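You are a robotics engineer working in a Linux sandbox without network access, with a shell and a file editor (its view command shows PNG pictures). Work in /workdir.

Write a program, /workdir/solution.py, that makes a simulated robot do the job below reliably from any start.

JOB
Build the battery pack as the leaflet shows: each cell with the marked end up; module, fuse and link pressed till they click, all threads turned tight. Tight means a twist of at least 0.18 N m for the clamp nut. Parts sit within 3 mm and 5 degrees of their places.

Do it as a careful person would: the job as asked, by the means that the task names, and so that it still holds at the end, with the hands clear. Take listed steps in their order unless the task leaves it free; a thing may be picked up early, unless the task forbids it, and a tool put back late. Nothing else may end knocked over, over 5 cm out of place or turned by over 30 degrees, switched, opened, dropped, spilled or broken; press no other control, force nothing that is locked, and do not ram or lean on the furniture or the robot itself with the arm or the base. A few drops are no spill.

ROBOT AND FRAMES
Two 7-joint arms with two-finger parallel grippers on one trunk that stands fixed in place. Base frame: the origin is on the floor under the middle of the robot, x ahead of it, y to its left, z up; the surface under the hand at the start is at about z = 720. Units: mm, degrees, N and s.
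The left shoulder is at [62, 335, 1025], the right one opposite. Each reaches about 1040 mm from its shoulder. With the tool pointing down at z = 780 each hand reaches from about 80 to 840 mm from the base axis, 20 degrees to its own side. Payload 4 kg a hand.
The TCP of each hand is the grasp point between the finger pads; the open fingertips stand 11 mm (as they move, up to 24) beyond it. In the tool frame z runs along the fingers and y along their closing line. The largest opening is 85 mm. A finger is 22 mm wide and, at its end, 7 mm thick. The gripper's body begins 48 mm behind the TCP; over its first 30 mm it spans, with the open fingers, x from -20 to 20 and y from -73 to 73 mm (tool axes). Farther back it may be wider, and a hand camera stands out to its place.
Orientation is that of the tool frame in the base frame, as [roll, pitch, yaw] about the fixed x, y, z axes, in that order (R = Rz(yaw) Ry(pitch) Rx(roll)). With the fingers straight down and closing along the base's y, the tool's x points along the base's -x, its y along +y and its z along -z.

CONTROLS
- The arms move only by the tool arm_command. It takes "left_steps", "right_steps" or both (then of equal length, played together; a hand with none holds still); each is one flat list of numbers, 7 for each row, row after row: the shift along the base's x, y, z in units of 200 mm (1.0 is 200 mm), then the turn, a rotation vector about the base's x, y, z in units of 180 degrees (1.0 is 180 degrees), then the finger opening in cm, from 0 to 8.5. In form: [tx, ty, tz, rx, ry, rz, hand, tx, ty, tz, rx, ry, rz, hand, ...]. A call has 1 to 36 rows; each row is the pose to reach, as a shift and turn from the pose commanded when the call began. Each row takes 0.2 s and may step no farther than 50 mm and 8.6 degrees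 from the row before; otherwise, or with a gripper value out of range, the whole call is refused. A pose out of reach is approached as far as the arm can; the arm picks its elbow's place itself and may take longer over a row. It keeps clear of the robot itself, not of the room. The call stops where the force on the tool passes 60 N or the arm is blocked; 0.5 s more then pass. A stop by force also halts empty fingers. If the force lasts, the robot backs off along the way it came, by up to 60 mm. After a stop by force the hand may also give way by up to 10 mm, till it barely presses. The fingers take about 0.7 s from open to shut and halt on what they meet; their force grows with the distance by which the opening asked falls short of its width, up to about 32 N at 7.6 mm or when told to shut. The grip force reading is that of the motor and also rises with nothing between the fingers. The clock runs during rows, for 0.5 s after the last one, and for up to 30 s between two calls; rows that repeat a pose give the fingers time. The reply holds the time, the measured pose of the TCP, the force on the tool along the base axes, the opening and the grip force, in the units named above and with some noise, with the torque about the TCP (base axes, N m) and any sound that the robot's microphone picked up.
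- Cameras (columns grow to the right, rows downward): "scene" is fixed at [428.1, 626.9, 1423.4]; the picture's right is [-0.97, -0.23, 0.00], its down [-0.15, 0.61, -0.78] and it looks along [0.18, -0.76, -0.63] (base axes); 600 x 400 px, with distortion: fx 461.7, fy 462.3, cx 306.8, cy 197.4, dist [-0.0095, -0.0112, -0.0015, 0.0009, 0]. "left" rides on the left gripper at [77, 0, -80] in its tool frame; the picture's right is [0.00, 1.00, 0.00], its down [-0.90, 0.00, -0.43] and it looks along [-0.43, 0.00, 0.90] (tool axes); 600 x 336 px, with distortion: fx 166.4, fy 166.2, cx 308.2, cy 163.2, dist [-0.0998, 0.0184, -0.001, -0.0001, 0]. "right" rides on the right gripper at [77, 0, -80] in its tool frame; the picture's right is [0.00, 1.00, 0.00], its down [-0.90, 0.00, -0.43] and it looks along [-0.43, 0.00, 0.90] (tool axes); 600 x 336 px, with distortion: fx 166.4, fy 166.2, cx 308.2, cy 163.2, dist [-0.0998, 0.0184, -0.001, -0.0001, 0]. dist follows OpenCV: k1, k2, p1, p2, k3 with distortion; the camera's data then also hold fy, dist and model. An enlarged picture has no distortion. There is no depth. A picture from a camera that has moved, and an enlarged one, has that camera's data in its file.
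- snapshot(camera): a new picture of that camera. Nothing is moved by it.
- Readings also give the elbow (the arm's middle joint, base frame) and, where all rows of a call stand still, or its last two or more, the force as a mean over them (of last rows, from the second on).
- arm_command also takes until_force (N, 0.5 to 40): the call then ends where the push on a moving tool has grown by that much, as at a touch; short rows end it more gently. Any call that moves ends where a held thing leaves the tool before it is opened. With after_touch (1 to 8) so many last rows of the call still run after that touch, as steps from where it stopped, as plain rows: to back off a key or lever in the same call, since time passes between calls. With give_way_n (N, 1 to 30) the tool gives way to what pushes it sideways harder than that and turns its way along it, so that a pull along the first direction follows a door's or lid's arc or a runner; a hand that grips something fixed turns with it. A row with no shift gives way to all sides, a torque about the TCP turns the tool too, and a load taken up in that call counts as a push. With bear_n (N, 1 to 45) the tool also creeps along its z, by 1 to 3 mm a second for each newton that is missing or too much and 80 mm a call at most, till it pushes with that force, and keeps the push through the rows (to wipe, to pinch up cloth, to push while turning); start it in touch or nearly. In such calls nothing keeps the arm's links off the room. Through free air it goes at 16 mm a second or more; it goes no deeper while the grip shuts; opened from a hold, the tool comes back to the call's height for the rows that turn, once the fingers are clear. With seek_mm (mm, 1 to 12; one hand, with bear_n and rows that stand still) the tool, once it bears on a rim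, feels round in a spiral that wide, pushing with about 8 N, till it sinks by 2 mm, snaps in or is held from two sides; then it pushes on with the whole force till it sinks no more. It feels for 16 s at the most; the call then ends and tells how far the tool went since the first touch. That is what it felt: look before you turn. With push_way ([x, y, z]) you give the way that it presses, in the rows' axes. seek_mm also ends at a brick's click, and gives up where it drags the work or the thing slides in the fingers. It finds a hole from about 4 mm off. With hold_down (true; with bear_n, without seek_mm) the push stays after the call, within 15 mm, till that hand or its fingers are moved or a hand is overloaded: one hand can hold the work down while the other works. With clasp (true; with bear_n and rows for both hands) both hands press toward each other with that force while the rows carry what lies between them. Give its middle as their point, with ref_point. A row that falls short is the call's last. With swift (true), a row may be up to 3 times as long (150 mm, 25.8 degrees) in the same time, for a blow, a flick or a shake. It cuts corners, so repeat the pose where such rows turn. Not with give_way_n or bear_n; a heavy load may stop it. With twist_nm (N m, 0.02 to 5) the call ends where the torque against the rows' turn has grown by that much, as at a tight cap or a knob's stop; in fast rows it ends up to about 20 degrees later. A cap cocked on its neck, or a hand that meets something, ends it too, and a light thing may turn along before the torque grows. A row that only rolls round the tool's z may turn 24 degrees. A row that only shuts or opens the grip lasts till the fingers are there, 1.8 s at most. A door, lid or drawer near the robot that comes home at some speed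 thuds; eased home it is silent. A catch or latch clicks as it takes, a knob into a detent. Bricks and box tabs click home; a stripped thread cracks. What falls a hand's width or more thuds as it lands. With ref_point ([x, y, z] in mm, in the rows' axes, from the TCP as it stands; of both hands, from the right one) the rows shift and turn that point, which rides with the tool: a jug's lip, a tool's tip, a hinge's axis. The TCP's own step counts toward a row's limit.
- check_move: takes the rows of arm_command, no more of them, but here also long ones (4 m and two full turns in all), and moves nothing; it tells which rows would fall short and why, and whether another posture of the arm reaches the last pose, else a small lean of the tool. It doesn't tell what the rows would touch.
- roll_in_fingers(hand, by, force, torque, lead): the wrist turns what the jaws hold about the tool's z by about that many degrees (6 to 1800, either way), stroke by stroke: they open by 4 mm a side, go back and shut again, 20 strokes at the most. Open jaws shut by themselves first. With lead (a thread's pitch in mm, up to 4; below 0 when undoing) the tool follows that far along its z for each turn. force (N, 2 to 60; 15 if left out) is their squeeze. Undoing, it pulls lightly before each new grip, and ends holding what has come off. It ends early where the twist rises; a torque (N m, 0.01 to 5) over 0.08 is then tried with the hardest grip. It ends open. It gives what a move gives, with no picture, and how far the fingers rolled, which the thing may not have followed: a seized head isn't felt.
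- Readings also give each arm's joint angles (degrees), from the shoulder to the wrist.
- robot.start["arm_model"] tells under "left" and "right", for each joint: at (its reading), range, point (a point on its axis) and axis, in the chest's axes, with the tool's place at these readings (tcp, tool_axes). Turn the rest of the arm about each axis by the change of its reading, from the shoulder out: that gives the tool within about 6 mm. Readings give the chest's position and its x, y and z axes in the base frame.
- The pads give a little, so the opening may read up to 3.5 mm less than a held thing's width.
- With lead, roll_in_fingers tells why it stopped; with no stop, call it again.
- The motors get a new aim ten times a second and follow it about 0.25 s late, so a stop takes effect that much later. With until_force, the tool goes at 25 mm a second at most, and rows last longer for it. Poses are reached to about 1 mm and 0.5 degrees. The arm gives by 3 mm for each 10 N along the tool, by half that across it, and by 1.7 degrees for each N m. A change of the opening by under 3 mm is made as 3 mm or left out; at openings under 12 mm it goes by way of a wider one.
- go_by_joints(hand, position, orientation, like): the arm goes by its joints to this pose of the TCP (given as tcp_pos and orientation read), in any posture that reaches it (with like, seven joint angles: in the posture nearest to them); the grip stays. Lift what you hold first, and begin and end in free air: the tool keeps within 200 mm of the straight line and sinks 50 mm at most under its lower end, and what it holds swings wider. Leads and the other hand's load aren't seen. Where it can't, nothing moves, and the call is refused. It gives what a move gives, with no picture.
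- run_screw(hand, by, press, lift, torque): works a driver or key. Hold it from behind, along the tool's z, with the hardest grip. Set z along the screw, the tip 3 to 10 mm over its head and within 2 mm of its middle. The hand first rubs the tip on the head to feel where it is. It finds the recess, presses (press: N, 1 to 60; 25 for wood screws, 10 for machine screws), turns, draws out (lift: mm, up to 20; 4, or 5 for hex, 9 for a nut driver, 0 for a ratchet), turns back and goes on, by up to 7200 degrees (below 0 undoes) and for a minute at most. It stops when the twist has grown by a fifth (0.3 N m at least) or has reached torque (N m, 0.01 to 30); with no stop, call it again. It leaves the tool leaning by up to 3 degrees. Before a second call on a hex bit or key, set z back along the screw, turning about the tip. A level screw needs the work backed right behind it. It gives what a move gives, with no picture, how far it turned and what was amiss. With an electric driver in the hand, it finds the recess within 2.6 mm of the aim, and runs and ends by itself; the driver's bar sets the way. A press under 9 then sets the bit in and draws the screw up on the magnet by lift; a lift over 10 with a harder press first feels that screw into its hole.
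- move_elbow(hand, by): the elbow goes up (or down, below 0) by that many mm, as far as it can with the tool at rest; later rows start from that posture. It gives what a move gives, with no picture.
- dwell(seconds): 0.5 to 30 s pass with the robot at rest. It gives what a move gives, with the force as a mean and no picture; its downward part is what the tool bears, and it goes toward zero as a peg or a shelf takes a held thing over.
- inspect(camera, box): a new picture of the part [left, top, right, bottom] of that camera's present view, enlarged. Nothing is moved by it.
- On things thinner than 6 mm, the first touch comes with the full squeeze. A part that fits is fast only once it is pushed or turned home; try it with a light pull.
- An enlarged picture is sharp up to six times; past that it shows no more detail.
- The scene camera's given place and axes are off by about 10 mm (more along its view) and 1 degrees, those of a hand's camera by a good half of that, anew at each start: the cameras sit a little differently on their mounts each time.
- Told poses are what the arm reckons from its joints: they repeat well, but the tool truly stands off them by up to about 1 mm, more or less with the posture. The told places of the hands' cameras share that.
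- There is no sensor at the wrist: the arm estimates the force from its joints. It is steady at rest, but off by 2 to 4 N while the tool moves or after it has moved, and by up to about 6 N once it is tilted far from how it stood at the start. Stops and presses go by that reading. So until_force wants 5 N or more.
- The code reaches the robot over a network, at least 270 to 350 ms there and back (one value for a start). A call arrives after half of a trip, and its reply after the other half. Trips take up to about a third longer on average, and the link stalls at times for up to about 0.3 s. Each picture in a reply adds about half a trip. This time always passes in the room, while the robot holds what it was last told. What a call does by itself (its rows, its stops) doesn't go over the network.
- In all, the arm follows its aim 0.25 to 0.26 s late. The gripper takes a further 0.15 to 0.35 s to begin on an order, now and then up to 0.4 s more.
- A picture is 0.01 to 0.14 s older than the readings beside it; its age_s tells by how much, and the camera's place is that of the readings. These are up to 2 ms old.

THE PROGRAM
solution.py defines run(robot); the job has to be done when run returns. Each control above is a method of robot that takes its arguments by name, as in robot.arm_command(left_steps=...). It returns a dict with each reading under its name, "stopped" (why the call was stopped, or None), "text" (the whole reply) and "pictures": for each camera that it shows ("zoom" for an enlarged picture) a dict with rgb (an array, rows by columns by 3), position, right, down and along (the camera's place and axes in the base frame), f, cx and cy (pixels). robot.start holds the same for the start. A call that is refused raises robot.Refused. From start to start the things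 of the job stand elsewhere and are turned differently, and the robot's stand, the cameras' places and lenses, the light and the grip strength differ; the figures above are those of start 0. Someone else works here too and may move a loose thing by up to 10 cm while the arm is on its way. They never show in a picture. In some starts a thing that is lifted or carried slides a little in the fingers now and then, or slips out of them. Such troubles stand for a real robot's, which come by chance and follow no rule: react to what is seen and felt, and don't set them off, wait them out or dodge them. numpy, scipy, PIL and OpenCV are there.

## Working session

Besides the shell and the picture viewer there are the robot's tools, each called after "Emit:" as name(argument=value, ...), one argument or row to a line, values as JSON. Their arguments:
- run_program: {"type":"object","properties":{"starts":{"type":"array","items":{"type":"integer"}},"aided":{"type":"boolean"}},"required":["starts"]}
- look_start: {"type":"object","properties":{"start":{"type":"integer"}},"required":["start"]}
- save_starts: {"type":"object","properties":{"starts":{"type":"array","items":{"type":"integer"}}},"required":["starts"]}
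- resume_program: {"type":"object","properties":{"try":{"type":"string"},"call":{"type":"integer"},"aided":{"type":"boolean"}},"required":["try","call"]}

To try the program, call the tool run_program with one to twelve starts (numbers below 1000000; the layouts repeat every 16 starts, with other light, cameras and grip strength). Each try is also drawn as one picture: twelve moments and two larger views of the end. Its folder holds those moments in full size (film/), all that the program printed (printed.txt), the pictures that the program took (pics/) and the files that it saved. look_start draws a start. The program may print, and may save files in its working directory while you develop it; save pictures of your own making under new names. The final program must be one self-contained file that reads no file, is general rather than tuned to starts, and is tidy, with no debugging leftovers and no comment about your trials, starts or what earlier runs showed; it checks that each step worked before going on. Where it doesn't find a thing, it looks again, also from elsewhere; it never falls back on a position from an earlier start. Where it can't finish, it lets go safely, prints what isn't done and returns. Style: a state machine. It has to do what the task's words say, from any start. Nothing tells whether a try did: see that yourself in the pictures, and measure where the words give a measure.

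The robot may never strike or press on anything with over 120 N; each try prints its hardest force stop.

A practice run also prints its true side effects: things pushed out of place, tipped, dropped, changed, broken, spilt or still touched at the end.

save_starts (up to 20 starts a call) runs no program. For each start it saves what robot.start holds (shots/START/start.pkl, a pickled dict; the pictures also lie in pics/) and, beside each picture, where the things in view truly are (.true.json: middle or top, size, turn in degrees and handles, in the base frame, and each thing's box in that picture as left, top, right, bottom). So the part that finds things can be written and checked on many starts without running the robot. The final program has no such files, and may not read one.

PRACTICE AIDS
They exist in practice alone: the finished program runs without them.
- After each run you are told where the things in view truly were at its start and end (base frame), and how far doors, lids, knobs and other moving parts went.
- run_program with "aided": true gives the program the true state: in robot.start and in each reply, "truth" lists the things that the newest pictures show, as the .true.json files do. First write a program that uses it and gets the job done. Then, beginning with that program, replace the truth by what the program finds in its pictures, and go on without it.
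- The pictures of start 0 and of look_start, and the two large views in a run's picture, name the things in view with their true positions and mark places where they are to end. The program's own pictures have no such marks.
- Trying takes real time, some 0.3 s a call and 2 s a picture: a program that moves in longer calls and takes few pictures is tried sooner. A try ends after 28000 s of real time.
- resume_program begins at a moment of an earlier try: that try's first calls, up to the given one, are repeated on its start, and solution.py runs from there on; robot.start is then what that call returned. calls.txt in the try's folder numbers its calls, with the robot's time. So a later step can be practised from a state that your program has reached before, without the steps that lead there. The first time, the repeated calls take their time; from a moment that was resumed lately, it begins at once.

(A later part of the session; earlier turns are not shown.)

```bash
cd /workdir; cat src/d_hand.py src/e_plan.py
```

```text
# ---------------------------------------------------------------- one arm with its gripper and camera

UPPER_ARM, FOREARM, WRIST_TO_TCP = 420.8, 314.4, 309.5
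LONGEST_REACH = 727.0
ELBOW_SWINGS = np.arange(0.0, 61.0, 10.0)
ROW_SHIFT, ROW_TURN, MOST_ROWS = 45.0, 8.0, 36
# A hand that pushes down gives like a spring, upward and away from its shoulder.
STIFFNESS, SLANT = 1.6, 0.45


def swing_and_twist(pose):
    """The tool's tilt from straight down as a rotation vector, and its turn about its own axis."""
    tilt = unit(np.cross(-UP, pose[:3, 2])) * angle(-UP, pose[:3, 2])
    upright = stepped(pose, np.r_[0, 0, 0, -tilt])
    return tilt, heading(upright) + 180


class Hand:
    def __init__(self, robot, name):
        self.robot, self.name = robot, name
        self.side = 1 if name == "left" else -1
        self.shoulder = np.array([62.0, 335.0 * self.side, 1025.0])
        self.reply = robot.start
        self.aim = self.told_pose       # the pose last commanded
        self.opening = min(self.width, 85.0)
        self.camera = Camera(robot.start["pictures"][name], self.aim)
        self.calibrated = False
        self.clicked = False
        self.shunned = []               # tool poses at which something went wrong

    def call(self, control, **arguments):
        reply = getattr(self.robot, control)(**arguments)
        self.clicked |= bool(re.search("heard:.*(click|snap)", reply["text"]))
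        return reply

    def reading(self, key):
        return self.reply[f"{self.name}_{key}"]

    @property
    def told_pose(self):
        return frame(*self.reading("tcp_pos"), *self.reading("orientation"))

    @property
    def pose(self):
        return shifted(self.told_pose, UP * self.camera.rise)

    @property
    def width(self):
        return self.reading("width")

    # -- what the arm can reach

    def wrist_joints(self, poses):
        """Reach, and joints 5 to 7 for each swing of the elbow, at each of these tool poses."""
        along, closing = poses[:, None, :3, 2], poses[:, None, :3, 1]
        arm = poses[:, None, :3, 3] - WRIST_TO_TCP * along - self.shoulder
        reach = norm(arm, axis=-1, keepdims=True)
        way, length = arm / reach, np.clip(reach, 150, UPPER_ARM + FOREARM - 1)
        outward = self.side * unit(np.cross(UP, way))
        swings = np.radians(ELBOW_SWINGS)[:, None]
        aside = np.cos(swings) * self.side * np.cross(way, outward) + np.sin(swings) * outward
        ahead = (length ** 2 + UPPER_ARM ** 2 - FOREARM ** 2) / (2 * length)
        elbow = ahead * way + np.sqrt(UPPER_ARM ** 2 - ahead ** 2) * aside
        forearm = unit(length * way - elbow)
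        hinge = unit(np.cross(forearm, along))
        return (reach[:, 0, 0], angle_about(forearm, unit(np.cross(elbow, forearm)), hinge),
                angle(forearm, along), self.side * angle_about(along, hinge, -closing))

    def strain(self, poses, unwound=False):
        """How awkward each pose is for the arm: 0 is easy, 1 is near a limit, over 4 out of reach."""
        reach, fifth, sixth, seventh = self.wrist_joints(np.asarray(poses))
        if unwound:
            seventh = np.unwrap(seventh, period=360, axis=0)
            seventh += 360 * np.round((self.reading("joint angles")[6] - seventh[0]) / 360)
        wrist = (excess(np.abs(fifth), 80, 40) + excess(-sixth, -40, 12) + excess(sixth, 100, 7)
                 + excess(np.abs(seventh), 140, 15) + (ELBOW_SWINGS / 80) ** 2)
        stretch = excess(reach, 560, 250) + excess(reach, 690, 30) + excess(reach, 722, 3) + excess(-reach, -330, 35)
        return wrist.min(axis=1) + stretch + excess(-self.side * np.asarray(poses)[:, 1, 3], 90, 130)

    def misgivings(self, poses):
        """A penalty for each pose that is like one at which something went wrong."""
        return sum(0.8 * ((norm(poses[:, :3, 3] - bad[:3, 3], axis=1) < 10) & (dot(poses[:, :3, 0], bad[:3, 0]) > 0.94))
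                   for bad in self.shunned)

    def within_reach(self, pose, most=LONGEST_REACH - 10):
        """The pose, drawn toward the shoulder at its height as far as the reach demands."""
        arm = pose[:3, 3] - WRIST_TO_TCP * pose[:3, 2] - self.shoulder
        over = norm(arm[:2]) - np.sqrt(max(most ** 2 - arm[2] ** 2, 1))
        return shifted(pose, -max(over, 0) * unit(arm * [1, 1, 0]))

    def can_follow(self, poses):
        every = int(np.ceil(len(poses) / MOST_ROWS))
        return "fall short" not in self.call("check_move", **self.rows(poses[::-every][::-1]))["text"]

    # -- moving

    def rows(self, poses):
        rows, last = [], np.zeros(3)
        for pose in poses:
            shift, turn = np.split(step_between(self.aim, pose), 2)
            last = min(turn, turn - 360 * unit(turn), key=lambda turn: norm(turn - last))
            rows += [*shift / 200, *last / 180, self.opening / 10]
        return {f"{self.name}_steps": [float(value) for value in rows]}

    def follow(self, poses, **options):
        """Plays the poses as rows. Returns why the arm stopped, or None."""
        for first in range(0, len(poses), MOST_ROWS):
            part = poses[first:first + MOST_ROWS]
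            self.reply = self.call("arm_command", **self.rows(part), **options)
            stopped = self.reply["stopped"]
            if stopped:
                way = unit((part[-1] - self.aim)[:3, 3])
                reached = shifted(self.aim, way * dot(way, (self.pose - self.aim)[:3, 3]))
                self.aim = reached if "row's line" in stopped else self.pose
                return stopped
            self.aim = part[-1]
        return None

    def use(self, control, **arguments):
        self.reply = self.call(control, hand=self.name, **arguments)
        self.aim = self.pose

    @staticmethod
    def line(start, goal, shift=ROW_SHIFT):
        step = step_between(start, goal)
        count = max(1, int(np.ceil(max(norm(step[:3]) / shift, norm(step[3:]) / ROW_TURN))))
        return [stepped(start, step * (row + 1) / count) for row in range(count)]

    def play(self, poses):
        """Follows poses through free air, where the readings also tell what has truly been commanded."""
        stopped = self.follow(poses)
        if stopped:
            raise Setback(f"the {self.name} arm was held up: {stopped}")
        error = step_between(self.aim, self.pose)
        self.aim = stepped(self.aim, error * (1 if norm(error) > 2.5 else 0.35))

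    def move(self, goal, shift=ROW_SHIFT):
        """A straight move through free air."""
        self.play(self.line(self.aim, goal, shift))

    def lift(self, height):
        self.move(self.within_reach(shifted(self.aim, UP * height), LONGEST_REACH), 8)

    def feel(self, goal, force=8, shift=4.5):
        """A slow straight move that ends at a touch. Tells whether there was one."""
        return bool(self.follow(self.line(self.aim, goal, shift), until_force=force))

    def bear(self, force, seconds, slant=SLANT, **options):
        """Pushes down with this force; with the slant, the push has no sideways part. Tells whether it was stopped."""
        way = -UP - slant * unit((self.aim[:3, 3] - self.shoulder) * [1, 1, 0])
        if self.follow([self.aim] * round(seconds * 5), bear_n=force, push_way=unit(way).tolist(), **options):
            return True
        sprung = self.reading("force")[2] / (STIFFNESS * (1 - SLANT * slant))
        self.aim = shifted(self.aim, way * (self.aim[2, 3] - self.pose[2, 3] + sprung))
        return False

    def ease(self):
        """Takes the push off and leaves the tool where it stands."""
        self.follow(self.line(self.aim, self.pose, 5))

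    def press(self, forces):
        """Pushes with one force after the other till there is a click."""
        for force in forces:
            if not self.clicked:
                self.bear(force, 3)
        self.ease()

    def set_opening(self, opening):
        self.opening = float(np.clip(opening, 0, 85))
        self.follow([self.aim])

    def routes(self, goal, floor, load):
        """Paths to the goal on which gripper and load cross above the floor, the easiest first."""
        points = np.vstack([box_corners(gripper_boxes(max(self.opening, self.width))), load])
        tilt, twist = swing_and_twist(self.aim)
        last_tilt, last_twist = swing_and_twist(goal)
        turn = (last_twist - twist + 180) % 360 - 180
        step, found = goal[:3, 3] - self.aim[:3, 3], []
        for turn in (turn, turn - np.copysign(360, turn)):
            count = int(np.ceil(max(norm(step) / 40, np.hypot(turn, norm(last_tilt - tilt)) / 7.5, 1)))
            path = [self.aim]
            for share in np.linspace(0, 1, count + 1):
                pose = pointing(self.aim[:3, 3] + share * step, twist + share * turn)
                pose = stepped(pose, np.r_[0, 0, 0, tilt + share * (last_tilt - tilt)])
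                pose = shifted(pose, UP * max(floor - apply(pose, points)[:, 2].min(), 0))
                path += self.line(path[-1], self.within_reach(pose, LONGEST_REACH), 30 if share == 0 else ROW_SHIFT)
            path += self.line(path[-1], goal, 20)
            found.append((self.strain(path, unwound=True).max() + count / 30, path[1:]))
        return [path for _, path in sorted(found, key=lambda route: route[0])]

    def travel(self, goal, floor, load=NO_LOAD):
        """Goes up, across and down to the goal; by way of home if the arm's posture allows no other route."""
        path = next(filter(self.can_follow, self.routes(goal, floor, load)), None)
        if not path:
            self.back_off()
            self.go_home()
            path = next(filter(self.can_follow, self.routes(goal, floor, load)), None)
        if not path:
            self.shunned.append(goal)
            raise Setback(f"the {self.name} arm has no way to {goal[:3, 3].round()}")
        self.play(path + [goal] * 2)

    def back_off(self):
        """Goes up and toward the robot, well clear of the bench."""
        x, _, z = self.aim[:3, 3]
        self.move(self.within_reach(shifted(self.aim, UP * max(900 - z, 0))), 20)
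        self.move(self.within_reach(shifted(self.aim, (min(520 - x, 0), 0, max(1000 - self.aim[2, 3], 0)))))

    def go_home(self):
        self.use("go_by_joints", position=[480, 330 * self.side, 1040], orientation=[180, 0, 180 + 40 * self.side],
                 like=[-15, 30, -20, 80, 10, 75, 120])

    # -- looking

    def viewpoint(self, target, yaw, lean, height, aside=10.0):
        """Tool pose at this height from which the target lies that many degrees off the camera's axis."""
        pose = pointing((0, 0, height), yaw, lean)
        eye = pose @ self.camera.on_tool
        sight = (eye @ frame(roll=aside))[:3, 2]
        spot = eye[:3, 3] + sight * (target[2] - eye[2, 3]) / sight[2]
        return self.within_reach(shifted(pose, target - spot))

    def look(self, points=None):
        """An enlarged picture that takes in these points, or all that the fingers leave free."""
        box = [100, 0, 500, 225] if points is None else self.camera.box_round(self.pose, points)
        picture = self.call("inspect", camera=self.name, box=[float(edge) for edge in box])["pictures"]["zoom"]
        return View(picture, self.camera, self.width)



# ---------------------------------------------------------------- where the parts go and how they can be held

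@dataclass(eq=False)
class Seat:
    name: str
    kind: Kind
    pose: np.ndarray        # in the cradle's frame
    entry: float            # the part first meets the pack this far above its seat
    catch: float = 0.0      # and needs a firm push from this height on
    side: int = 0           # of the hand that has to fill it, if it matters
    filled: bool = False
    fast: bool = False      # whether its part has been pressed home or turned tight
    felt_home: int = 0      # how often a press found it at its depth but brought no click

    @property
    def done(self):
        return self.filled and (self.fast or self.kind in (CELL, CLAMP, STRIP))


def leaflet():
    """The seats in the leaflet's order; those of the nuts are where their threads begin."""
    cells = [Seat(f"cell {8 - slot} ({'plus' if slot % 2 else 'minus'} up)", CELL,
                  frame(ROW_X, SLOT_Y[slot], 32.3, pitch=0 if slot % 2 else 180), 24)
             for slot in (7, 5, 3, 1, 6, 4, 2, 0)]
    return cells + [Seat("clamp", CLAMP, frame(ROW_X, 0, 68.2), 13.3),
                    Seat("contact strip", STRIP, frame(ROW_X, 0, 70.3), 10.3),
                    Seat("right nut", NUT, frame(ROW_X, POSTS[0], 85.7), 3.2, side=-1),
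                    Seat("left nut", NUT, frame(ROW_X, POSTS[1], 85.7), 3.2, side=1),
                    Seat("guard module", MODULE, frame(-25, 60, 9.5), 6.6, catch=3.7),
                    Seat("fuse", FUSE, frame(-25, -12, 22), 11, catch=5),
                    Seat("link", LINK, frame(-25, -75, 22.2), 10, catch=3.5)]


@dataclass(eq=False)
class Grip:
    tool: np.ndarray        # in the part's frame
    width: float
    cost: float
    lean: float


def grips(width, lowest, depth, yaws, leans, cost=0.0, side=np.eye(4)):
    """Grips from above whose pads reach down to the lowest point and overlap the part by the depth."""
    pad = grid(spaced(-11, 11, 1), [0], tip_length(width) - spaced(0, 37, 1))
    found = []
    for yaw, lean in itertools.product(yaws, leans):
        points = apply(pointing((0, 0, 0), yaw, lean), pad)
        floor = points[:, 2].min()
        middle = points[points[:, 2] < floor + depth].mean(axis=0)
        tool = pointing(np.subtract(lowest, [middle[0], middle[1], floor]), yaw, lean)
        found.append(Grip(side @ tool, width, cost + (lean / 60) ** 2, lean))
    return found


SPOT = Kind("spot to press on", [], period=0)
LEANS = (0, -15, 15, -30, 30, -45, 45)
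LYING = frame(pitch=-90)
GRIPS = {
    CELL: [grip for end in (frame(), frame(pitch=180)) for grip in (
        grips(18.4, (0, 0, 8.5), 24, [0], LEANS, side=end) + grips(18.4, (0, 0, 16.5), 16, [0], LEANS, 0.8, end)
        + grips(18.4, (19, 0, -6.5), 16, [0, 180], [0], 2, end @ LYING))],
    CLAMP: [grip for y in (0, -25, 25, -50, 50, -75, 75) for grip in grips(26.5, (0, y, -10.5), 10.5, [90], LEANS, (y / 55) ** 2)],
    STRIP: grips(15, (0, 0, 2), 10, [0], LEANS) + grips(20, (0, 0, 2), 10, [90], LEANS, 0.3),
    NUT: grips(25, (0, 0, -6), 11, [0], LEANS),
    MODULE: [grip for x in (0, -4, 4, -8, 8) for grip in grips(24, (x, -6, 2.5), 6.5, [0, 180], LEANS, (x / 4.5) ** 2)]
    + grips(17, (0, -6, 2.5), 6.5, [90, 270], LEANS, 0.3) + grips(46, (0, 0, -6.5), 6.5, [0, 180], LEANS, 3),
    FUSE: grips(29, (1.5, 0, -2.6), 7, [0, 180], (0, -20, 20, -35, 35, -45, 45, -55, 55, -62, 62), side=LYING),
    LINK: grips(22, (1.5, 0, -4), 10, [0, 180], (0, -20, 20, -35, 35, -45, 45, -55, 55, -62, 62), side=LYING),
    CRADLE: grips(36, (-25, -12, 2.5), 10, [0], (0, 15, 30, 45)),
    SPOT: grips(0, (0, 0, 0), 1, [0], (0, -15, 15, -30, 30)),
}

TOO_COSTLY = 7.0
PICK_STROKE, RELEASE_STROKE = 9.0, 6.0
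HOVER = 60.0


@dataclass
class Hold:
    """A hand holding a part that stands at a pose."""
    hand: Hand
    grip: Grip
    pose: np.ndarray
    cost: float

    @property
    def tool(self):
        return self.pose @ self.grip.tool


@dataclass
class Move:
    """A part's way from where it lies to a seat, or else to a free spot on the mat."""
    part: Part
    pick: Hold
    place: Hold
    cost: float
    seat: Seat = None
    within: np.ndarray = None   # the part's pose in that seat, in the cradle's frame
    meeting: tuple = None       # the holds of the giving and the taking hand in a handover
    retreat: bool = False       # whether it only empties the hand after a setback


def cheapest(options):
    return min((option for option in options if option), key=lambda option: option.cost, default=None)


class Planner:
    """Chooses hands and grips for one kind of part among the given obstacles."""

    def __init__(self, hands, kind, obstacles):
        self.hands, self.kind, self.obstacles = hands, kind, obstacles
        self.tree = cKDTree(obstacles[:, :2])

    def crowding(self, tool, width, stroke):
        """A penalty for the little room that the gripper has here and on its way down."""
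        boxes = gripper_boxes(width + stroke, stroke)
        corners = apply(tool, box_corners(boxes))
        if corners[:, 2].min() < TABLE + 1:
            return np.inf
        near = self.obstacles[np.all((self.obstacles > corners.min(axis=0) - 6) & (self.obstacles < corners.max(axis=0) + 6), axis=1)]
        near, room = apply(inv(tool), near), 6.0
        for lift in (0, 12, 28, 55):
            points = near - lift * tool[2, :3]
            room = min(room, box_distance(boxes, points[np.all(np.abs(points - (25, 0, -140)) < (85, 82, 175), axis=1)]))
            if room < 0.8:
                return np.inf
        return excess(-room, -6, 3.3)

    def hold(self, hand, grip, poses, stroke, lift=HOVER):
        """The easiest of these poses at which the hand can have the part in this grip, or None."""
        tools = poses @ grip.tool
        upward = tools.copy()
        upward[:, 2, 3] += lift
        costs = (np.maximum(hand.strain(tools), hand.strain(upward)) + hand.misgivings(tools)
                 + excess(angle(tools[:, :3, 2], -UP), 58, 4) + (tools[:, 2, 1] / 0.45) ** 2)
        best = Hold(hand, grip, None, TOO_COSTLY)
        for which in np.argsort(costs):
            if costs[which] < best.cost - 0.05:
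                cost = costs[which] + self.crowding(tools[which], grip.width, stroke)
                best = min(best, Hold(hand, grip, poses[which], cost), key=lambda hold: hold.cost)
        return best if best.pose is not None else None

    def holds(self, pose, stroke, like=None, lift=HOVER):
        """The ways to hold the part at a pose, the easiest first; like limits them to some hands and grips."""
        pairs = [(hold.hand, hold.grip) for hold in like] if like is not None else itertools.product(self.hands, GRIPS[self.kind])
        found = [self.hold(hand, grip, pose @ self.kind.spins, stroke, lift) for hand, grip in pairs]
        return sorted(filter(None, found), key=lambda hold: hold.cost + hold.grip.cost)

    def places(self, pose, side):
        """The ways to hold the part in its seat; a nut has to be turned by the upright tool of its side."""
        if self.kind is NUT:
            return [hold for hold in self.holds(pose, PICK_STROKE, lift=14) if hold.grip.lean == 0 and hold.hand.side == side]
        return self.holds(pose, RELEASE_STROKE)

    @staticmethod
    def direct(part, picks, places):
        return cheapest(Move(part, pick, place, pick.cost + place.cost + pick.grip.cost) for pick in picks for place in places
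                        if pick.hand is place.hand and pick.grip is place.grip)

    def handed_over(self, part, picks, places):
        """One hand picks a cell up and the other takes it by the free end."""
        pairs = [Move(part, pick, place, 3 + pick.cost + pick.grip.cost + place.cost + place.grip.cost)
                 for pick in picks for place in places
                 if pick.hand is not place.hand and pick.grip.tool[2, 3] * place.grip.tool[2, 3] < 0]
        for move in sorted(pairs, key=lambda move: move.cost)[:12]:
            move.meeting = meet(move.pick, move.place)
            if move.meeting:
                return move
        return None

    def free_poses(self, bench, pitch, height, most=10):
        """Poses on the mat with room all round, within easy reach."""
        spots = bench.area(15, -25, -70, -25, -25)
        poses = [frame(*spot, TABLE + height, pitch=pitch, yaw=yaw) for spot in spots for yaw in (0, -25, 25)[:1 + 2 * self.kind.long]]
        spine = grid([0], spaced(-112, 112, 8) if self.kind.long else [0], [0])
        room = np.array([self.tree.query(apply(pose, spine)[:, :2])[0].min() for pose in poses])
        inside = np.array([np.all(np.abs(apply(inv(bench.pose) @ pose, spine)[:, :2]) < bench.half - 10) for pose in poses])
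        merit = np.minimum(room, 55) - 0.05 * np.array([norm(pose[:2, 3] - (560, 0)) for pose in poses])
        chosen = []
        for which in np.argsort(-merit):
            if inside[which] and room[which] > 24 and all(norm(poses[which][:2, 3] - other[:2, 3]) > 50 for other in chosen):
                chosen.append(poses[which])
        yaws = [0] if self.kind.long or not self.kind.period else range(0, 360, 30)
        return [stepped(pose, [0, 0, 0, 0, 0, yaw]) for pose in chosen[:most] for yaw in yaws]

    def staged(self, part, picks, stages, places=None):
        """Puts the part down at that stage from which it gets to its seat most easily."""
        moves = []
        for stage in stages:
            onward = self.direct(part, self.holds(stage, PICK_STROKE, places[:6]), places) if places else None
            move = (onward or not places) and self.direct(part, picks, self.holds(stage, PICK_STROKE, picks[:6]))
            if move:
                move.cost += 2 + (onward.cost if onward else 0)
                moves.append(move)
        return cheapest(moves)


def meet(pick, place):
    """Where in the air two hands can both hold a cell, or None."""
    giver_above = np.sign(pick.grip.tool[2, 3]) * pick.hand.side
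    found = []
    for x, tilt, yaw in itertools.product((440, 500), (-30, -15, 0, 15, 30), (-20, 0, 20)):
        poses = frame(x, 0, 930, roll=tilt - 90 * giver_above, yaw=yaw) @ CELL.spins
        pair = []
        for hold in (pick, place):
            tools = poses @ hold.grip.tool
            lowest = (tools @ np.c_[box_corners(gripper_boxes(30)), np.ones(128)].T)[:, 2].min(axis=1)
            costs = hold.hand.strain(tools) + excess(-lowest, -860, 10) + excess(tools[:, 2, 2], -0.3, 0.4)
            pair.append(Hold(hold.hand, hold.grip, poses[np.argmin(costs)], costs.min()))
        found.append(pair)
    boxes, skin = gripper_boxes(20 + PICK_STROKE, PICK_STROKE), gripper_points(20 + PICK_STROKE)
    for giver, taker in sorted(found, key=lambda pair: pair[0].cost + pair[1].cost):
        if giver.cost + taker.cost < 3 and box_distance(boxes, apply(inv(giver.tool) @ taker.tool, skin)) > 6:
            return giver, taker
    return None
```

```bash
cd /workdir; cat src/b_parts.py src/f_world.py
```

```text
# ---------------------------------------------------------------- the parts' shapes

# Hue range, saturation range and value range of each colour once the mat has its known tint.
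COLOURS = {
    "red": ((-20, 11), (0.42, 1), (0.1, 2)), "orange": ((11, 33), (0.6, 1), (0.2, 2)),
    "yellow": ((40, 66), (0.6, 1), (0.07, 2)), "wood": ((22, 50), (0.25, 0.6), (0.25, 2)),
    "green": ((95, 175), (0.28, 1), (0.1, 2)), "blue": ((216, 243), (0.4, 1), (0.16, 2)),
    "purple": ((246, 295), (0.3, 1), (0.12, 2)), "mat": ((190, 228), (0.2, 0.5), (0.33, 2)),
    "pale": ((-60, 300), (0, 0.2), (0.36, 2)), "dark": ((-60, 300), (0, 1), (0, 0.3)),
}
COLOUR_CODE = {name: code for code, name in enumerate(COLOURS, 1)}
VIVID = [COLOUR_CODE[name] for name in ("red", "orange", "yellow", "green", "blue", "purple")]
MAT_TINT = np.array([110.0, 140.0, 165.0])


class Solid:
    """An upright convex prism of one colour."""

    def __init__(self, outline, bottom, top, colour):
        self.outline, self.bottom, self.top, self.colour = np.array(outline, float), bottom, top, colour
        self.corners = np.array([(*point, z) for z in (bottom, top) for point in self.outline])
        self.sides = np.roll(self.outline, -1, axis=0) - self.outline
        flanks = unit(np.c_[self.sides[:, 1], -self.sides[:, 0]])
        self.normals = np.vstack([np.c_[flanks, np.zeros(len(flanks))], UP, -UP])
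        self.offsets = np.r_[dot(flanks, self.outline), top, -bottom]

    def depth(self, points):
        """How deep the points lie in the solid; negative outside."""
        return (self.offsets - points @ self.normals.T).min(axis=1)

    def entry(self, eye, rays):
        """After how many of its lengths each ray from the eye enters the solid; infinite if it misses."""
        slope = rays @ self.normals.T
        cuts = (self.offsets - self.normals @ eye) / np.where(np.abs(slope) < 1e-9, 1e-9, slope)
        enter, leave = np.where(slope < 0, cuts, 0).max(axis=1), np.where(slope < 0, np.inf, cuts).min(axis=1)
        return np.where(enter < leave, enter, np.inf)

    def skin(self, gap, inset=0.0):
        """Points on the surface with their normals, at least inset from the rims."""
        lengths = np.r_[0, np.cumsum(norm(self.sides, axis=1))]
        along = spaced(0, lengths[-1], gap)[:-1] + inset if inset or len(self.sides) > 4 else np.concatenate(
            [spaced(low, high, gap)[:-1] for low, high in zip(lengths, lengths[1:])])
        side = np.minimum(np.searchsorted(lengths, along, "right") - 1, len(self.sides) - 1)
        rim = self.outline[side] + unit(self.sides[side]) * (along - lengths[side])[:, None]
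        heights = spaced(self.bottom + inset, self.top - inset, gap) if self.top - self.bottom >= 2 * inset else []
        face = grid(*[spaced(low + inset, max(high - inset, low + inset), gap)
                      for low, high in zip(self.outline.min(axis=0), self.outline.max(axis=0))])
        face = face[(self.offsets[:-2] - face @ self.normals[:-2, :2].T).min(axis=1) > inset - 0.01]
        layers = [(rim, z, self.normals[side]) for z in heights]
        layers += [(face, self.top, [UP] * len(face)), (face, self.bottom, [-UP] * len(face))]
        return (np.vstack([np.c_[flat, np.full(len(flat), z)] for flat, z, _ in layers]),
                np.vstack([np.reshape(normals, (-1, 3)) for _, _, normals in layers]))


def block(length, width, bottom, top, colour, x=0.0, y=0.0):
    corners = np.array([(-1, -1), (1, -1), (1, 1), (-1, 1)]) * (length / 2, width / 2)
    return Solid(corners + (x, y), bottom, top, colour)


def rod(diameter, bottom, top, colour, x=0.0, y=0.0):
    turns = np.radians(np.arange(0, 360, 15))
    return Solid(np.c_[np.cos(turns), np.sin(turns)] * diameter / 2 + (x, y), bottom, top, colour)


@dataclass(eq=False)
class Kind:
    """What a part looks like. Its frame has z up when it is built in; the first solid is its body."""
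    name: str
    solids: list
    period: float = 180.0                       # it is the same after this turn about z; 0 if it is round
    holes: list = field(default_factory=list)   # upright holes, as solids
    gap: float = 4.0                            # spacing of the points whose colours are compared
    buried: float = -np.inf                     # below this level it may be hidden in a hole
    rests: list = field(default_factory=list)   # how it is found lying: pitch, and height over the table
    falls: list = field(default_factory=list)   # the same for the other ways it may lie after a fall
    lookalikes: list = field(default_factory=lambda: [np.eye(4)])   # turns that leave its outline the same
    pins: bool = False                          # whether the solids after its body are pins

    @property
    def colour(self):
        return self.solids[0].colour

    @cached_property
    def corners(self):
        return np.vstack([solid.corners for solid in self.solids])

    @cached_property
    def points(self):
        """Points all over the part, for keeping the gripper clear of it."""
        return np.vstack([solid.skin(4.0)[0] for solid in self.solids])

    @cached_property
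    def spots(self):
        """Points of known colour on the outside, their normals and their colour codes."""
        found = []
        for solid in (solid for solid in self.solids if solid.colour):
            points, normals = solid.skin(min(self.gap, np.ptp(solid.corners, axis=0).max() / 5), 1.5)
            covered = [other.depth(points + normals * 0.3) > 0 for other in self.solids if other is not solid]
            covered += [hole.depth(points) > -1.5 for hole in self.holes]
            keep = ~np.any(covered + [np.zeros(len(points), bool)], axis=0)
            found.append(np.c_[points, normals, np.full(len(points), COLOUR_CODE[solid.colour])][keep])
        found = np.vstack(found)
        return found[:, :3], found[:, 3:6], found[:, 6].astype(int)

    @cached_property
    def halo(self):
        """Points a little way off the body, where its colour must not show when seen across their normals."""
        points, normals = self.solids[0].skin(2 * self.gap)
        points = points + 6 * normals
        keep = np.all([solid.depth(points) < -3 for solid in self.solids if solid.colour], axis=0)
        if self.size[2] < 2:
            return points[keep & (normals[:, 2] == 0)], normals[keep & (normals[:, 2] == 0)] * 0.55
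        return points[keep], normals[keep]

    @cached_property
    def spins(self):
        return np.array([frame(yaw=yaw) for yaw in np.arange(0, 360, self.period or 15)])

    @cached_property
    def size(self):
        return np.ptp(self.solids[0].corners, axis=0)

    @property
    def long(self):
        return bool(self.size[1] > 100)

    def colours_along(self, eye, rays):
        """The code of the colour that each ray from the eye meets first; 0 for none."""
        entries = [np.full(len(rays), 1e9)] + [solid.entry(eye, rays) for solid in self.solids]
        return np.array([0] + [COLOUR_CODE.get(solid.colour, 0) for solid in self.solids])[np.argmin(entries, axis=0)]

    def turns(self, pitch):
        """The ways in which it can lie with this pitch, as far as they look different."""
        if not self.period and pitch % 180 == 0:
            return [frame(pitch=pitch)]
        step = 4 if self.long else 15
        return [frame(pitch=pitch, yaw=yaw) for yaw in range(0, 360 if self.period != 180 else 180, step)]


SLOT_Y = (np.arange(8) - 3.5) * 24.0
POSTS = (-108.0, 108.0)
ROW_X, POST_TOP, BLOCK_TOP, PLATE = 22.0, 79.0, 24.0, 12.0

CRADLE = Kind("cradle", period=360, gap=7, solids=[
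    *[block(12, 21, -0.1, 0.1, "red", 0, y) for y in SLOT_Y[1::2]],
    *[block(0.2, 21, 8, 20, "red", 8, y) for y in SLOT_Y[1::2]],
    block(14, 26, 0, 10.8, "yellow", -25, -75), block(14, 36, 0, 12.6, None, -25, -12),
    block(11, 36, 0, 7.7, None, -25, 60), block(90, 240, -PLATE, -0.1, "dark", 2),
    block(28, 196, 0, BLOCK_TOP, None, ROW_X + 0.1),
    *[rod(5.8, 0, POST_TOP, None, ROW_X, y) for y in POSTS]])
CELL = Kind(
    "cell", period=0, gap=5, buried=-12, rests=[(0, 32.5), (0, 38.5), (180, 32.5), (180, 38.5)], falls=[(90, 9.2)],
    solids=[rod(18.4, -23, 23, "green"), rod(18.4, 23, 30, "red"), rod(18.4, -30, -23, "dark"),
            rod(18.4, 30, 31.5, "green"), rod(18.4, -32.3, -30, "green"), rod(15.3, 31.5, 31.7, "red"),
            rod(6.4, 31.7, 32.5, None), rod(13.8, -32.5, -32.3, "pale")])
CLAMP = Kind(
    "clamp", gap=9, rests=[(0, 12.5)],
    solids=[block(26.8, 231.6, -2.5, 0, "orange"), block(26, 194.5, -12.7, -2.5, "orange")],
    holes=[*[rod(11, -13, 0, None, 0, y) for y in SLOT_Y], *[rod(7.2, -3, 0, None, 0, y) for y in POSTS]])
STRIP = Kind(
    "contact strip", gap=7, rests=[(0, 4.5), (0, 14), (-24, 10.5), (24, 10.5), (-42, 10), (42, 10)],
    solids=[block(26.2, 231.8, -0.1, 0, "green"), block(26, 231.6, -1.6, -0.1, None), block(20, 15, 0, 12, "pale"),
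            *[block(10, 34, 0, 0.1, None, 0, y) for y in (-72, -24, 24, 72)],
            *[rod(6, -4.5, -1.6, None, 0, y) for y in SLOT_Y]],
    holes=[rod(7.2, -1.6, 0, None, 0, y) for y in POSTS])
NUT = Kind(
    "nut", period=0, rests=[(0, 9.7)],
    solids=[rod(25.5, -4.8, 4.8, "purple"), rod(12, -9.8, -4.8, None)], holes=[rod(6.7, -10, 5, None)])
MODULE = Kind(
    "guard module", period=360, gap=3, rests=[(0, 8.3), (-35, 8.5), (35, 8.5)], lookalikes=[frame(), frame(yaw=180)],
    solids=[block(24, 46, -1.6, 0, "blue"), block(17, 24, 0, 9.1, None, 0, -6), block(17, 24, 9.1, 9.2, "pale", 0, -6),
            Solid([(-12, 23), (-12, 14), (-3, 23)], 0, 0.1, "pale"), block(5, 29.5, -8.4, -1.6, None)])
FUSE = Kind(
    "fuse", rests=[(90, 4.5)], lookalikes=[frame(), frame(roll=180)], pins=True,
    solids=[block(8.6, 28.6, -9.4, 9.4, "red"), *[block(0.8, 8, -20.5, -9.4, None, 0, y) for y in (-8, 8)]])
LINK = Kind(
    "link", rests=[(90, 6)], lookalikes=[frame(roll=roll) for roll in (0, 90, 180, 270)], pins=True,
    solids=[block(11.2, 21.4, -10.5, 10.5, "yellow"), *[rod(3.6, -20.5, -10.5, None, 0, y) for y in (-5.5, 5.5)]])


# ---------------------------------------------------------------- what is known, and what to move next

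class World:
    def __init__(self, hands):
        self.hands, self.seats, self.loose = hands, leaflet(), []
        self.bench = self.cradle = None
        self.ghosts = []        # parts that were not there on a closer look

    def pose_of(self, seat):
        return self.cradle.pose @ seat.pose

    def nut_of(self, hand):
        return next(seat for seat in self.seats if seat.side == hand.side)

    def built(self):
        return [self.cradle] + [Part(seat.kind, self.pose_of(seat)) for seat in self.seats if seat.filled]

    def obstacles(self, *without):
        parts = [part for part in self.built() + self.loose if part not in without]
        return np.vstack([self.bench.boards, self.bench.wood] + [part.points for part in parts])

    def take_stock(self, views, thorough):
        """Finds the fixed things and as many loose parts of each kind as there are empty seats."""
        self.bench, self.loose = Bench(views, self.cradle), []
        wanted = [seat.kind for seat in self.seats if not seat.filled]
        for kind in dict.fromkeys(wanted):
            found = find_loose(kind, views, self.bench, self.built(), wanted.count(kind), thorough)
            found.sort(key=lambda entry: 0.4 * self.doubts(entry[1]) - entry[0])
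            self.loose += [part for _, part in found[:wanted.count(kind)]]

    def doubts(self, part):
        return sum(ghost.kind is part.kind and norm(ghost.pose[:2, 3] - part.pose[:2, 3]) < 12 for ghost in self.ghosts)

    def lying_on(self, part):
        """The loose parts that would be lifted with this one."""
        def over(other):
            points = apply(inv(part.pose), other.points)
            return sum(np.sum(solid.depth(points - drop * part.pose[2, :3]) > 1.5) for drop in range(4, 30, 4)
                       for solid in part.kind.solids[:2])

        return [other for other in self.loose if other is not part and other.pose[2, 3] > part.pose[2, 3] - 3 and over(other) > 3]

    def has_room(self, part, tool, width):
        return Planner(self.hands, part.kind, self.obstacles(part)).crowding(tool, width, RELEASE_STROKE) < np.inf

    def rest_for(self, kind, pose):
        """The usual rest of this kind that is nearest to the pose."""
        rests = [rest for rest in kind.rests if rest[0] % 90 == 0]
        return min(rests, key=lambda rest: (abs(rest[0] - angle(pose[:3, 2], UP)) // 20, rest[1]))

    def move_aside(self, part, keep_free):
        """A move that takes a part to a free spot, clear of the given points."""
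        planner = Planner(self.hands, part.kind, self.obstacles(part))
        picks = planner.holds(part.pose, PICK_STROKE)
        spots = Planner(self.hands, part.kind, np.vstack([planner.obstacles, keep_free]))
        return planner.staged(part, picks, spots.free_poses(self.bench, *self.rest_for(part.kind, part.pose)))

    def move_back(self, part, hold):
        """A move that brings a part from this hold to a free spot, or None."""
        planner = Planner(self.hands, part.kind, self.obstacles(part))
        rests = {pitch: height for pitch, height in part.kind.rests[::-1] if pitch % 90 == 0}
        for rests in (rests.items(), part.kind.falls):
            move = planner.staged(part, [hold], [pose for rest in rests for pose in planner.free_poses(self.bench, *rest)])
            if move:
                return move
        return None

    def next_move(self, seat):
        """The move that fills the seat or, if there is none, one that leads to it."""
        goal, kind = self.pose_of(seat), seat.kind
        parts = [part for part in self.loose if part.kind is kind]
        if not parts:
            raise Setback(f"no loose {kind.name} is to be seen")
        free = [part for part in parts if not self.lying_on(part)]
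        planners = {part: Planner(self.hands, kind, self.obstacles(part)) for part in free}
        picks = {part: planners[part].holds(part.pose, PICK_STROKE) for part in free}
        places = Planner(self.hands, kind, self.obstacles(*parts[:len(parts) == 1])).places(goal, seat.side)
        move = cheapest(Planner.direct(part, picks[part], places) for part in free)
        if kind is CELL and not move:
            turned = [part for part in free if part.pose[:3, 2] @ goal[:3, 2] < 0.5]
            same = len(free) - len(turned)
            move = not same and cheapest(planners[part].handed_over(part, picks[part], places) for part in turned)
        if move:
            move.seat, move.within = seat, inv(self.cradle.pose) @ move.place.pose
        if not move or move.cost > 6 and not move.meeting:
            rest = self.rest_for(kind, goal)
            easiest = sorted((part for part in free if picks[part] and (kind is not CELL or part.pose[:3, 2] @ goal[:3, 2] > -0.5)),
                             key=lambda part: picks[part][0].cost)
            move = cheapest([move] + [planners[part].staged(part, picks[part], planners[part].free_poses(self.bench, *rest), places)
                                      for part in easiest[:1] if places])
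        return move or self.clearing_move(parts, goal)

    def post_strain(self, cradle):
        """How hard it is for upright hands to reach both posts of a cradle at this pose."""
        return max(hand.strain(cradle @ shifted(self.nut_of(hand).pose, UP * 14) @ NUT.spins @ GRIPS[NUT][0].tool).min()
                   for hand in self.hands)

    def posts_too_far(self):
        return self.post_strain(self.cradle.pose) > 1

    def cradle_move(self):
        """A move that brings both posts under an upright hand, or clears its way; None if they are."""
        def gap(points, pose):
            return box_distance(np.array([[(-43, -120, -PLATE), (47, 120, 200)]]), apply(inv(pose), points))

        if not self.posts_too_far():
            return None
        now, strain = self.cradle.pose, self.post_strain
        options, least = [], min(8, gap(self.bench.wood, now) - 0.5)
        for shift in grid(spaced(-110, 0, 10), spaced(-60, 60, 10), [0]):
            way = [shifted(now, shift * share) for share in (0.3, 0.6, 1)]
            if strain(way[-1]) < strain(now) - 0.3 and min(gap(self.bench.wood, pose) for pose in way) > least:
                blockers = [part for part in self.loose if min(gap(part.points, pose) for pose in way) < 8
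                            or gap(part.points, way[-1]) < min(32, gap(part.points, now))]
                options.append((2 * strain(way[-1]) + norm(shift) / 50 + 0.7 * len(blockers), way, blockers))
        fixed = set()
        for _, way, blockers in sorted(options, key=lambda option: option[0]):
            if fixed.intersection(blockers):
                continue
            if blockers:
                move = self.move_aside(blockers[0], np.vstack([apply(pose, CRADLE.points) for pose in way]))
                fixed.add(blockers[0])
            else:
                around = np.vstack([self.obstacles(self.cradle), apply(now, CRADLE.solids[-3].corners)])
                planner = Planner(self.hands, CRADLE, around)
                move = planner.direct(self.cradle, planner.holds(now, PICK_STROKE),
                                      Planner(self.hands, CRADLE, self.bench.wood).holds(way[-1], PICK_STROKE))
            if move:
                return move
        return None

    def fingertip_hold(self, hands, spot):
        """How one of these hands can set its shut fingertips on this point."""
        obstacles = self.obstacles()
        holds = Planner(hands, SPOT, obstacles[obstacles[:, 2] > spot[2] + 2]).holds(frame(*spot), 0)
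        if not holds:
            raise Setback("no way was found to press there")
        return holds[0]

    def clearing_move(self, parts, goal):
        """A move that takes away what lies on or next to one of these parts."""
        for part in parts:
            tree = cKDTree(part.points[:, :2])
            gaps = {other: tree.query(other.points[:, :2])[0].min() for other in self.loose if other is not part}
            for other in self.lying_on(part) or sorted((other for other in gaps if gaps[other] < 35), key=gaps.get):
                move = self.move_aside(other, np.vstack([part.points, other.points]))
                if move:
                    return move
        raise Setback(f"no way was found to hold the {parts[0].kind.name}")
```

```bash
cd /workdir; cat tools/ins.py | head -40; ls runs | tail -30; python3 tools/ins.py 038_start404 'module>guard' 60 | cut -c1-220
```

```text
"""ins.py RUN PATTERN [max]: the INSERT sections whose FETCH line matches"""
import sys,re,glob
f=glob.glob(f'/workdir/runs/{sys.argv[1]}*/log.txt')[0]; on=False; show=False; n=0; most=int(sys.argv[3]) if len(sys.argv)>3 else 1; skip=int(sys.argv[4]) if len(sys.argv)>4 else 0
for l in open(f):
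    if l.startswith('FETCH'): on=bool(re.search(sys.argv[2],l)); head=l.strip()
    if re.match('[A-Z_]+ #',l):
        if l.startswith('INSERT') and on:
            n+=1; show=skip<n<=skip+most
            if show: print(re.sub(' +',' ',head))
        elif not re.match('PRESS|RELEASE|SCREW',l): show=False
    if show and not l.startswith('  truth') and not(l.startswith('  #') and not re.search(r'S\[|over |STOP|stopped|heard',l)):
        l=re.sub(r'(left|right) joints allow a turn about the tool.s z of: \[.*?\]( \|)?','',l.rstrip()); l=re.sub(r' +',' ',l).replace('[ ','[').replace(' ]',']').replace("'",'').replace('the force on the tool changed by as much as was asked','TOUCH').replace('until_force: ','uf'); l=re.sub(r'; the commanded pose[^|]*','',l); l=re.sub(r'stopped in row (\d+) \(\w+ hand\)',r'STOP\1',l); l=re.sub(r' t\d+ ',' ',l); l=re.sub(r' p\[[^]]*\]','',l)
        print(l[:260])
027_start330
027_start331
027_start333
028_start336
028_start339
028_start341
028_start342
028_start345
028_start348
028_start350
028_start351
029_start0
030_start0
031_start330
032_start330
033_start330
034_start330
035_start330
036_start330
037_start330
038_start403
038_start404
038_start405
038_start406
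038_start407
038_start409
038_start412
038_start413
038_start414
038_start415
FETCH #547 t1465 guard module>guard module [ 735.39 -428.31 728.3 ] r-15/-171:0.1 r-15/174:0.3
INSERT #556 t1484
 label (8, array([-1.69, 1.93, -0.24, 0.1]))
 fit 560_o30 check_hold guard module step [0.93 0.03 0.78 -0. -0.01 0.] [0.72] err [-0.47 0.15 2.13] tilt 0.2/1
 #564 r {uf8} w24.1 F[1 1 2] e[0.7 0. 0.7] S[0.8 0.1 9.8]0.2deg
 #565 r {uf8} w24.1 F[2 1 3] e[0.7 0.6 10.2] S[0.7 0.8 8.3]0.2deg STOP7: TOUCH
 #566 r {bear_n: 9} w24.1 F[1 0 9] e[0.6 0.5 -0.1] S[0.7 0.8 8.2]0.5deg
 #567 r {bear_n: 9, seek_mm: 2.5} w24.1 F[-1 -6 11] e[0.1 0.6 4.6] S[0.4 0.5 7.3]0.5deg the right tool went since the first touch: [-0.3, 0.3, -0.5]
PRINT Setback in insert: the guard module does not find its way in
FETCH #547 t1465 guard module>guard module [ 735.39 -428.31 728.3 ] r-15/-171:0.1 r-15/174:0.3
INSERT #570 t1525
 label (8, array([-2.71, 1.47, -0.36, 0.62]))
 fit 574_o31 check_hold guard module step [0.1 0.01 0.16 0. -0. -0.] [0.92] err [0.42 0.27 1.76] tilt 0.1/1
 #578 r {uf8} w24.1 F[1 1 3] e[0.8 0.4 0.4] S[0.7 0.4 9.5]0.1deg
 #579 r {uf8} w24.1 F[1 1 2] e[0.4 0.4 10.2] S[0.6 0.6 8.3]0.6deg STOP7: TOUCH
 #580 r {bear_n: 9} w24.1 F[-2 -2 10] e[0.7 0.4 0.] S[0.7 0.6 8.2]0.3deg
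 #581 r {bear_n: 9, seek_mm: 2.5} w24.1 F[4 8 6] e[-3.7 -3.5 5.3] S[-3.2 -3.1 7.2]1.5deg the right tool went since the first touch: [-4.5, -3.8, -0.9]
PRINT Setback in insert: the guard module does not find its way in
FETCH #547 t1465 guard module>guard module [ 735.39 -428.31 728.3 ] r-15/-171:0.1 r-15/174:0.3
INSERT #584 t1563
 label (8, array([-8.54, -8.54, -0.15, 4.42]))
 fit 588_o32 check_hold guard module step [-0.12 -0. -0.05 0. 0. -0.] [0.72] err [-0.56 -0.3 1.03] tilt 0.2/1
 #592 r {uf8} w24.1 F[1 3 2] e[0.2 0.1 0.2] S[0.2 0. 9.3]0.1deg
 #593 r {uf8} w24.1 F[1 2 3] e[0.2 0.4 9.5] S[0.2 0.3 7.5]0.1deg STOP6: TOUCH
 #594 r {bear_n: 9} w24.1 F[-1 1 8] e[0.1 0.3 -0.1] S[0.2 0.3 7.4]0.1deg
 #595 r {bear_n: 9, seek_mm: 2.5} w24.1 F[-1 -5 11] e[0. 0.8 4.9] S[0.4 0.6 7.]0.6deg the right tool went since the first touch: [-0.3, 0.2, -0.5]
PRINT Setback in insert: the guard module does not find its way in
FETCH #687 t1741 guard module>guard module [ 542.19 -126.53 728.3 ] r+15/120:0.0 r+15/0:0.3
INSERT #694 t1758
 label (16, array([-0.45, -0.99, -0.06, -0.04]))
 fit 699_o34 check_hold guard module step [0.35 -0.02 0.21 0. 0. -0.] [0.96] err [0.06 0.53 -0.12] tilt 0.3/0
 #703 r {uf8} w24.1 F[1 1 2] e[-0. 0.5 -0.8] S[-0.1 0.4 8.3]0.2deg
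 #704 r {uf8} w24.1 F[1 1 2] e[-0. 0.6 8.4] S[-0.1 0.8 6.4]0.4deg STOP8: TOUCH
 #705 r {bear_n: 9} w24.1 F[-1 0 8] e[0.1 0.6 0.] S[0.1 0.7 6.4]0.3deg
 #706 r {bear_n: 9, seek_mm: 2.5} w24.1 F[-2 3 7] e[-1.8 0.5 3.7] S[-2. 0.8 5.4]0.5deg the right tool went since the first touch: [-1.9, -0.1, -1.0]
PRINT Setback in insert: the guard module does not find its way in
FETCH #687 t1741 guard module>guard module [ 542.19 -126.53 728.3 ] r+15/120:0.0 r+15/0:0.3
INSERT #709 t1803
 label (16, array([-2.64, -0.2 , -0.14, 1.33]))
 fit 713_o35 check_hold guard module step [-0. -0.01 -0.02 0. 0.01 -0.] [0.94] err [-0.36 0.52 -0.25] tilt 0.3/0
 #717 r {uf8} w24.1 F[1 1 2] e[0.2 0.2 -0.5] S[0.2 0.1 8.6]0.0deg
 #718 r {uf8} w24.1 F[1 1 2] e[0.1 1.1 8.4] S[0.1 1.1 6.4]0.1deg STOP8: TOUCH
 #719 r {bear_n: 9} w24.1 F[-1 0 9] e[-0. 0.9 -0.1] S[0.1 1. 6.3]0.3deg
 #720 r {bear_n: 9, seek_mm: 2.5} w24.1 F[2 1 9] e[-0.1 0.2 5.3] S[0.2 0.4 5.8]0.8deg the right tool went since the first touch: [-0.2, -0.6, -0.7]
PRINT Setback in insert: the guard module does not find its way in
FETCH #687 t1741 guard module>guard module [ 542.19 -126.53 728.3 ] r+15/120:0.0 r+15/0:0.3
INSERT #723 t1842
 label (16, array([-1.96, -0.44, -0.18, 1.08]))
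 fit 727_o36 check_hold guard module step [0.01 -0.01 -0.02 0. 0. -0.] [0.94] err [-0.46 0.31 0.31] tilt 0.1/0
 #731 r {uf8} w24.1 F[0 2 2] e[-0.4 -0.4 -0.2] S[-0.5 -0.4 8.9]0.2deg
 #732 r {uf8} w24.1 F[0 2 3] e[0.1 0.4 8.5] S[0.1 0.5 6.5]0.1deg STOP8: TOUCH
 #733 r {bear_n: 9} w24.1 F[-2 1 8] e[0.1 0.3 -0.1] S[0.1 0.5 6.5]0.3deg
 #734 r {bear_n: 9, seek_mm: 2.5} w24.1 F[2 3 11] e[-0.3 -0.2 4.3] S[-0.1 0.1 5.6]0.8deg the right tool went since the first touch: [0.0, -0.5, -0.8]
PRINT Setback in insert: the guard module does not find its way in
FETCH #826 t2015 guard module>guard module [ 617.1 -244.02 728.3 ] r+15/-59:0.0 r+15/3:0.2
INSERT #833 t2031
 label (16, array([-0.37, -0.83, -0.03, -0.05]))
 fit 837_o38 check_hold guard module step [-0.09 -0.02 -0.06 0. 0.01 -0.] [0.96] err [0.32 -0.05 -0.31] tilt 0.0/0
 #841 r {uf8} w24.1 F[1 2 1] e[0.1 0.3 0.6] S[0.1 0.3 9.7]0.0deg
 #842 r {uf8} w24.1 F[1 2 2] e[-0. 0.7 7.9] S[-0. 0.7 5.9]0.0deg STOP8: TOUCH
 #843 r {bear_n: 9} w24.1 F[-1 1 9] e[-0.1 0.6 -0.1] S[-0. 0.7 5.8]0.3deg
 #844 r {bear_n: 9, seek_mm: 2.5} w24.1 F[0 2 10] e[-0. -0.1 5.] S[0. 0. 5.4]0.4deg the right tool went since the first touch: [-0.2, -0.7, -0.5]
PRINT Setback in insert: the guard module does not find its way in
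```

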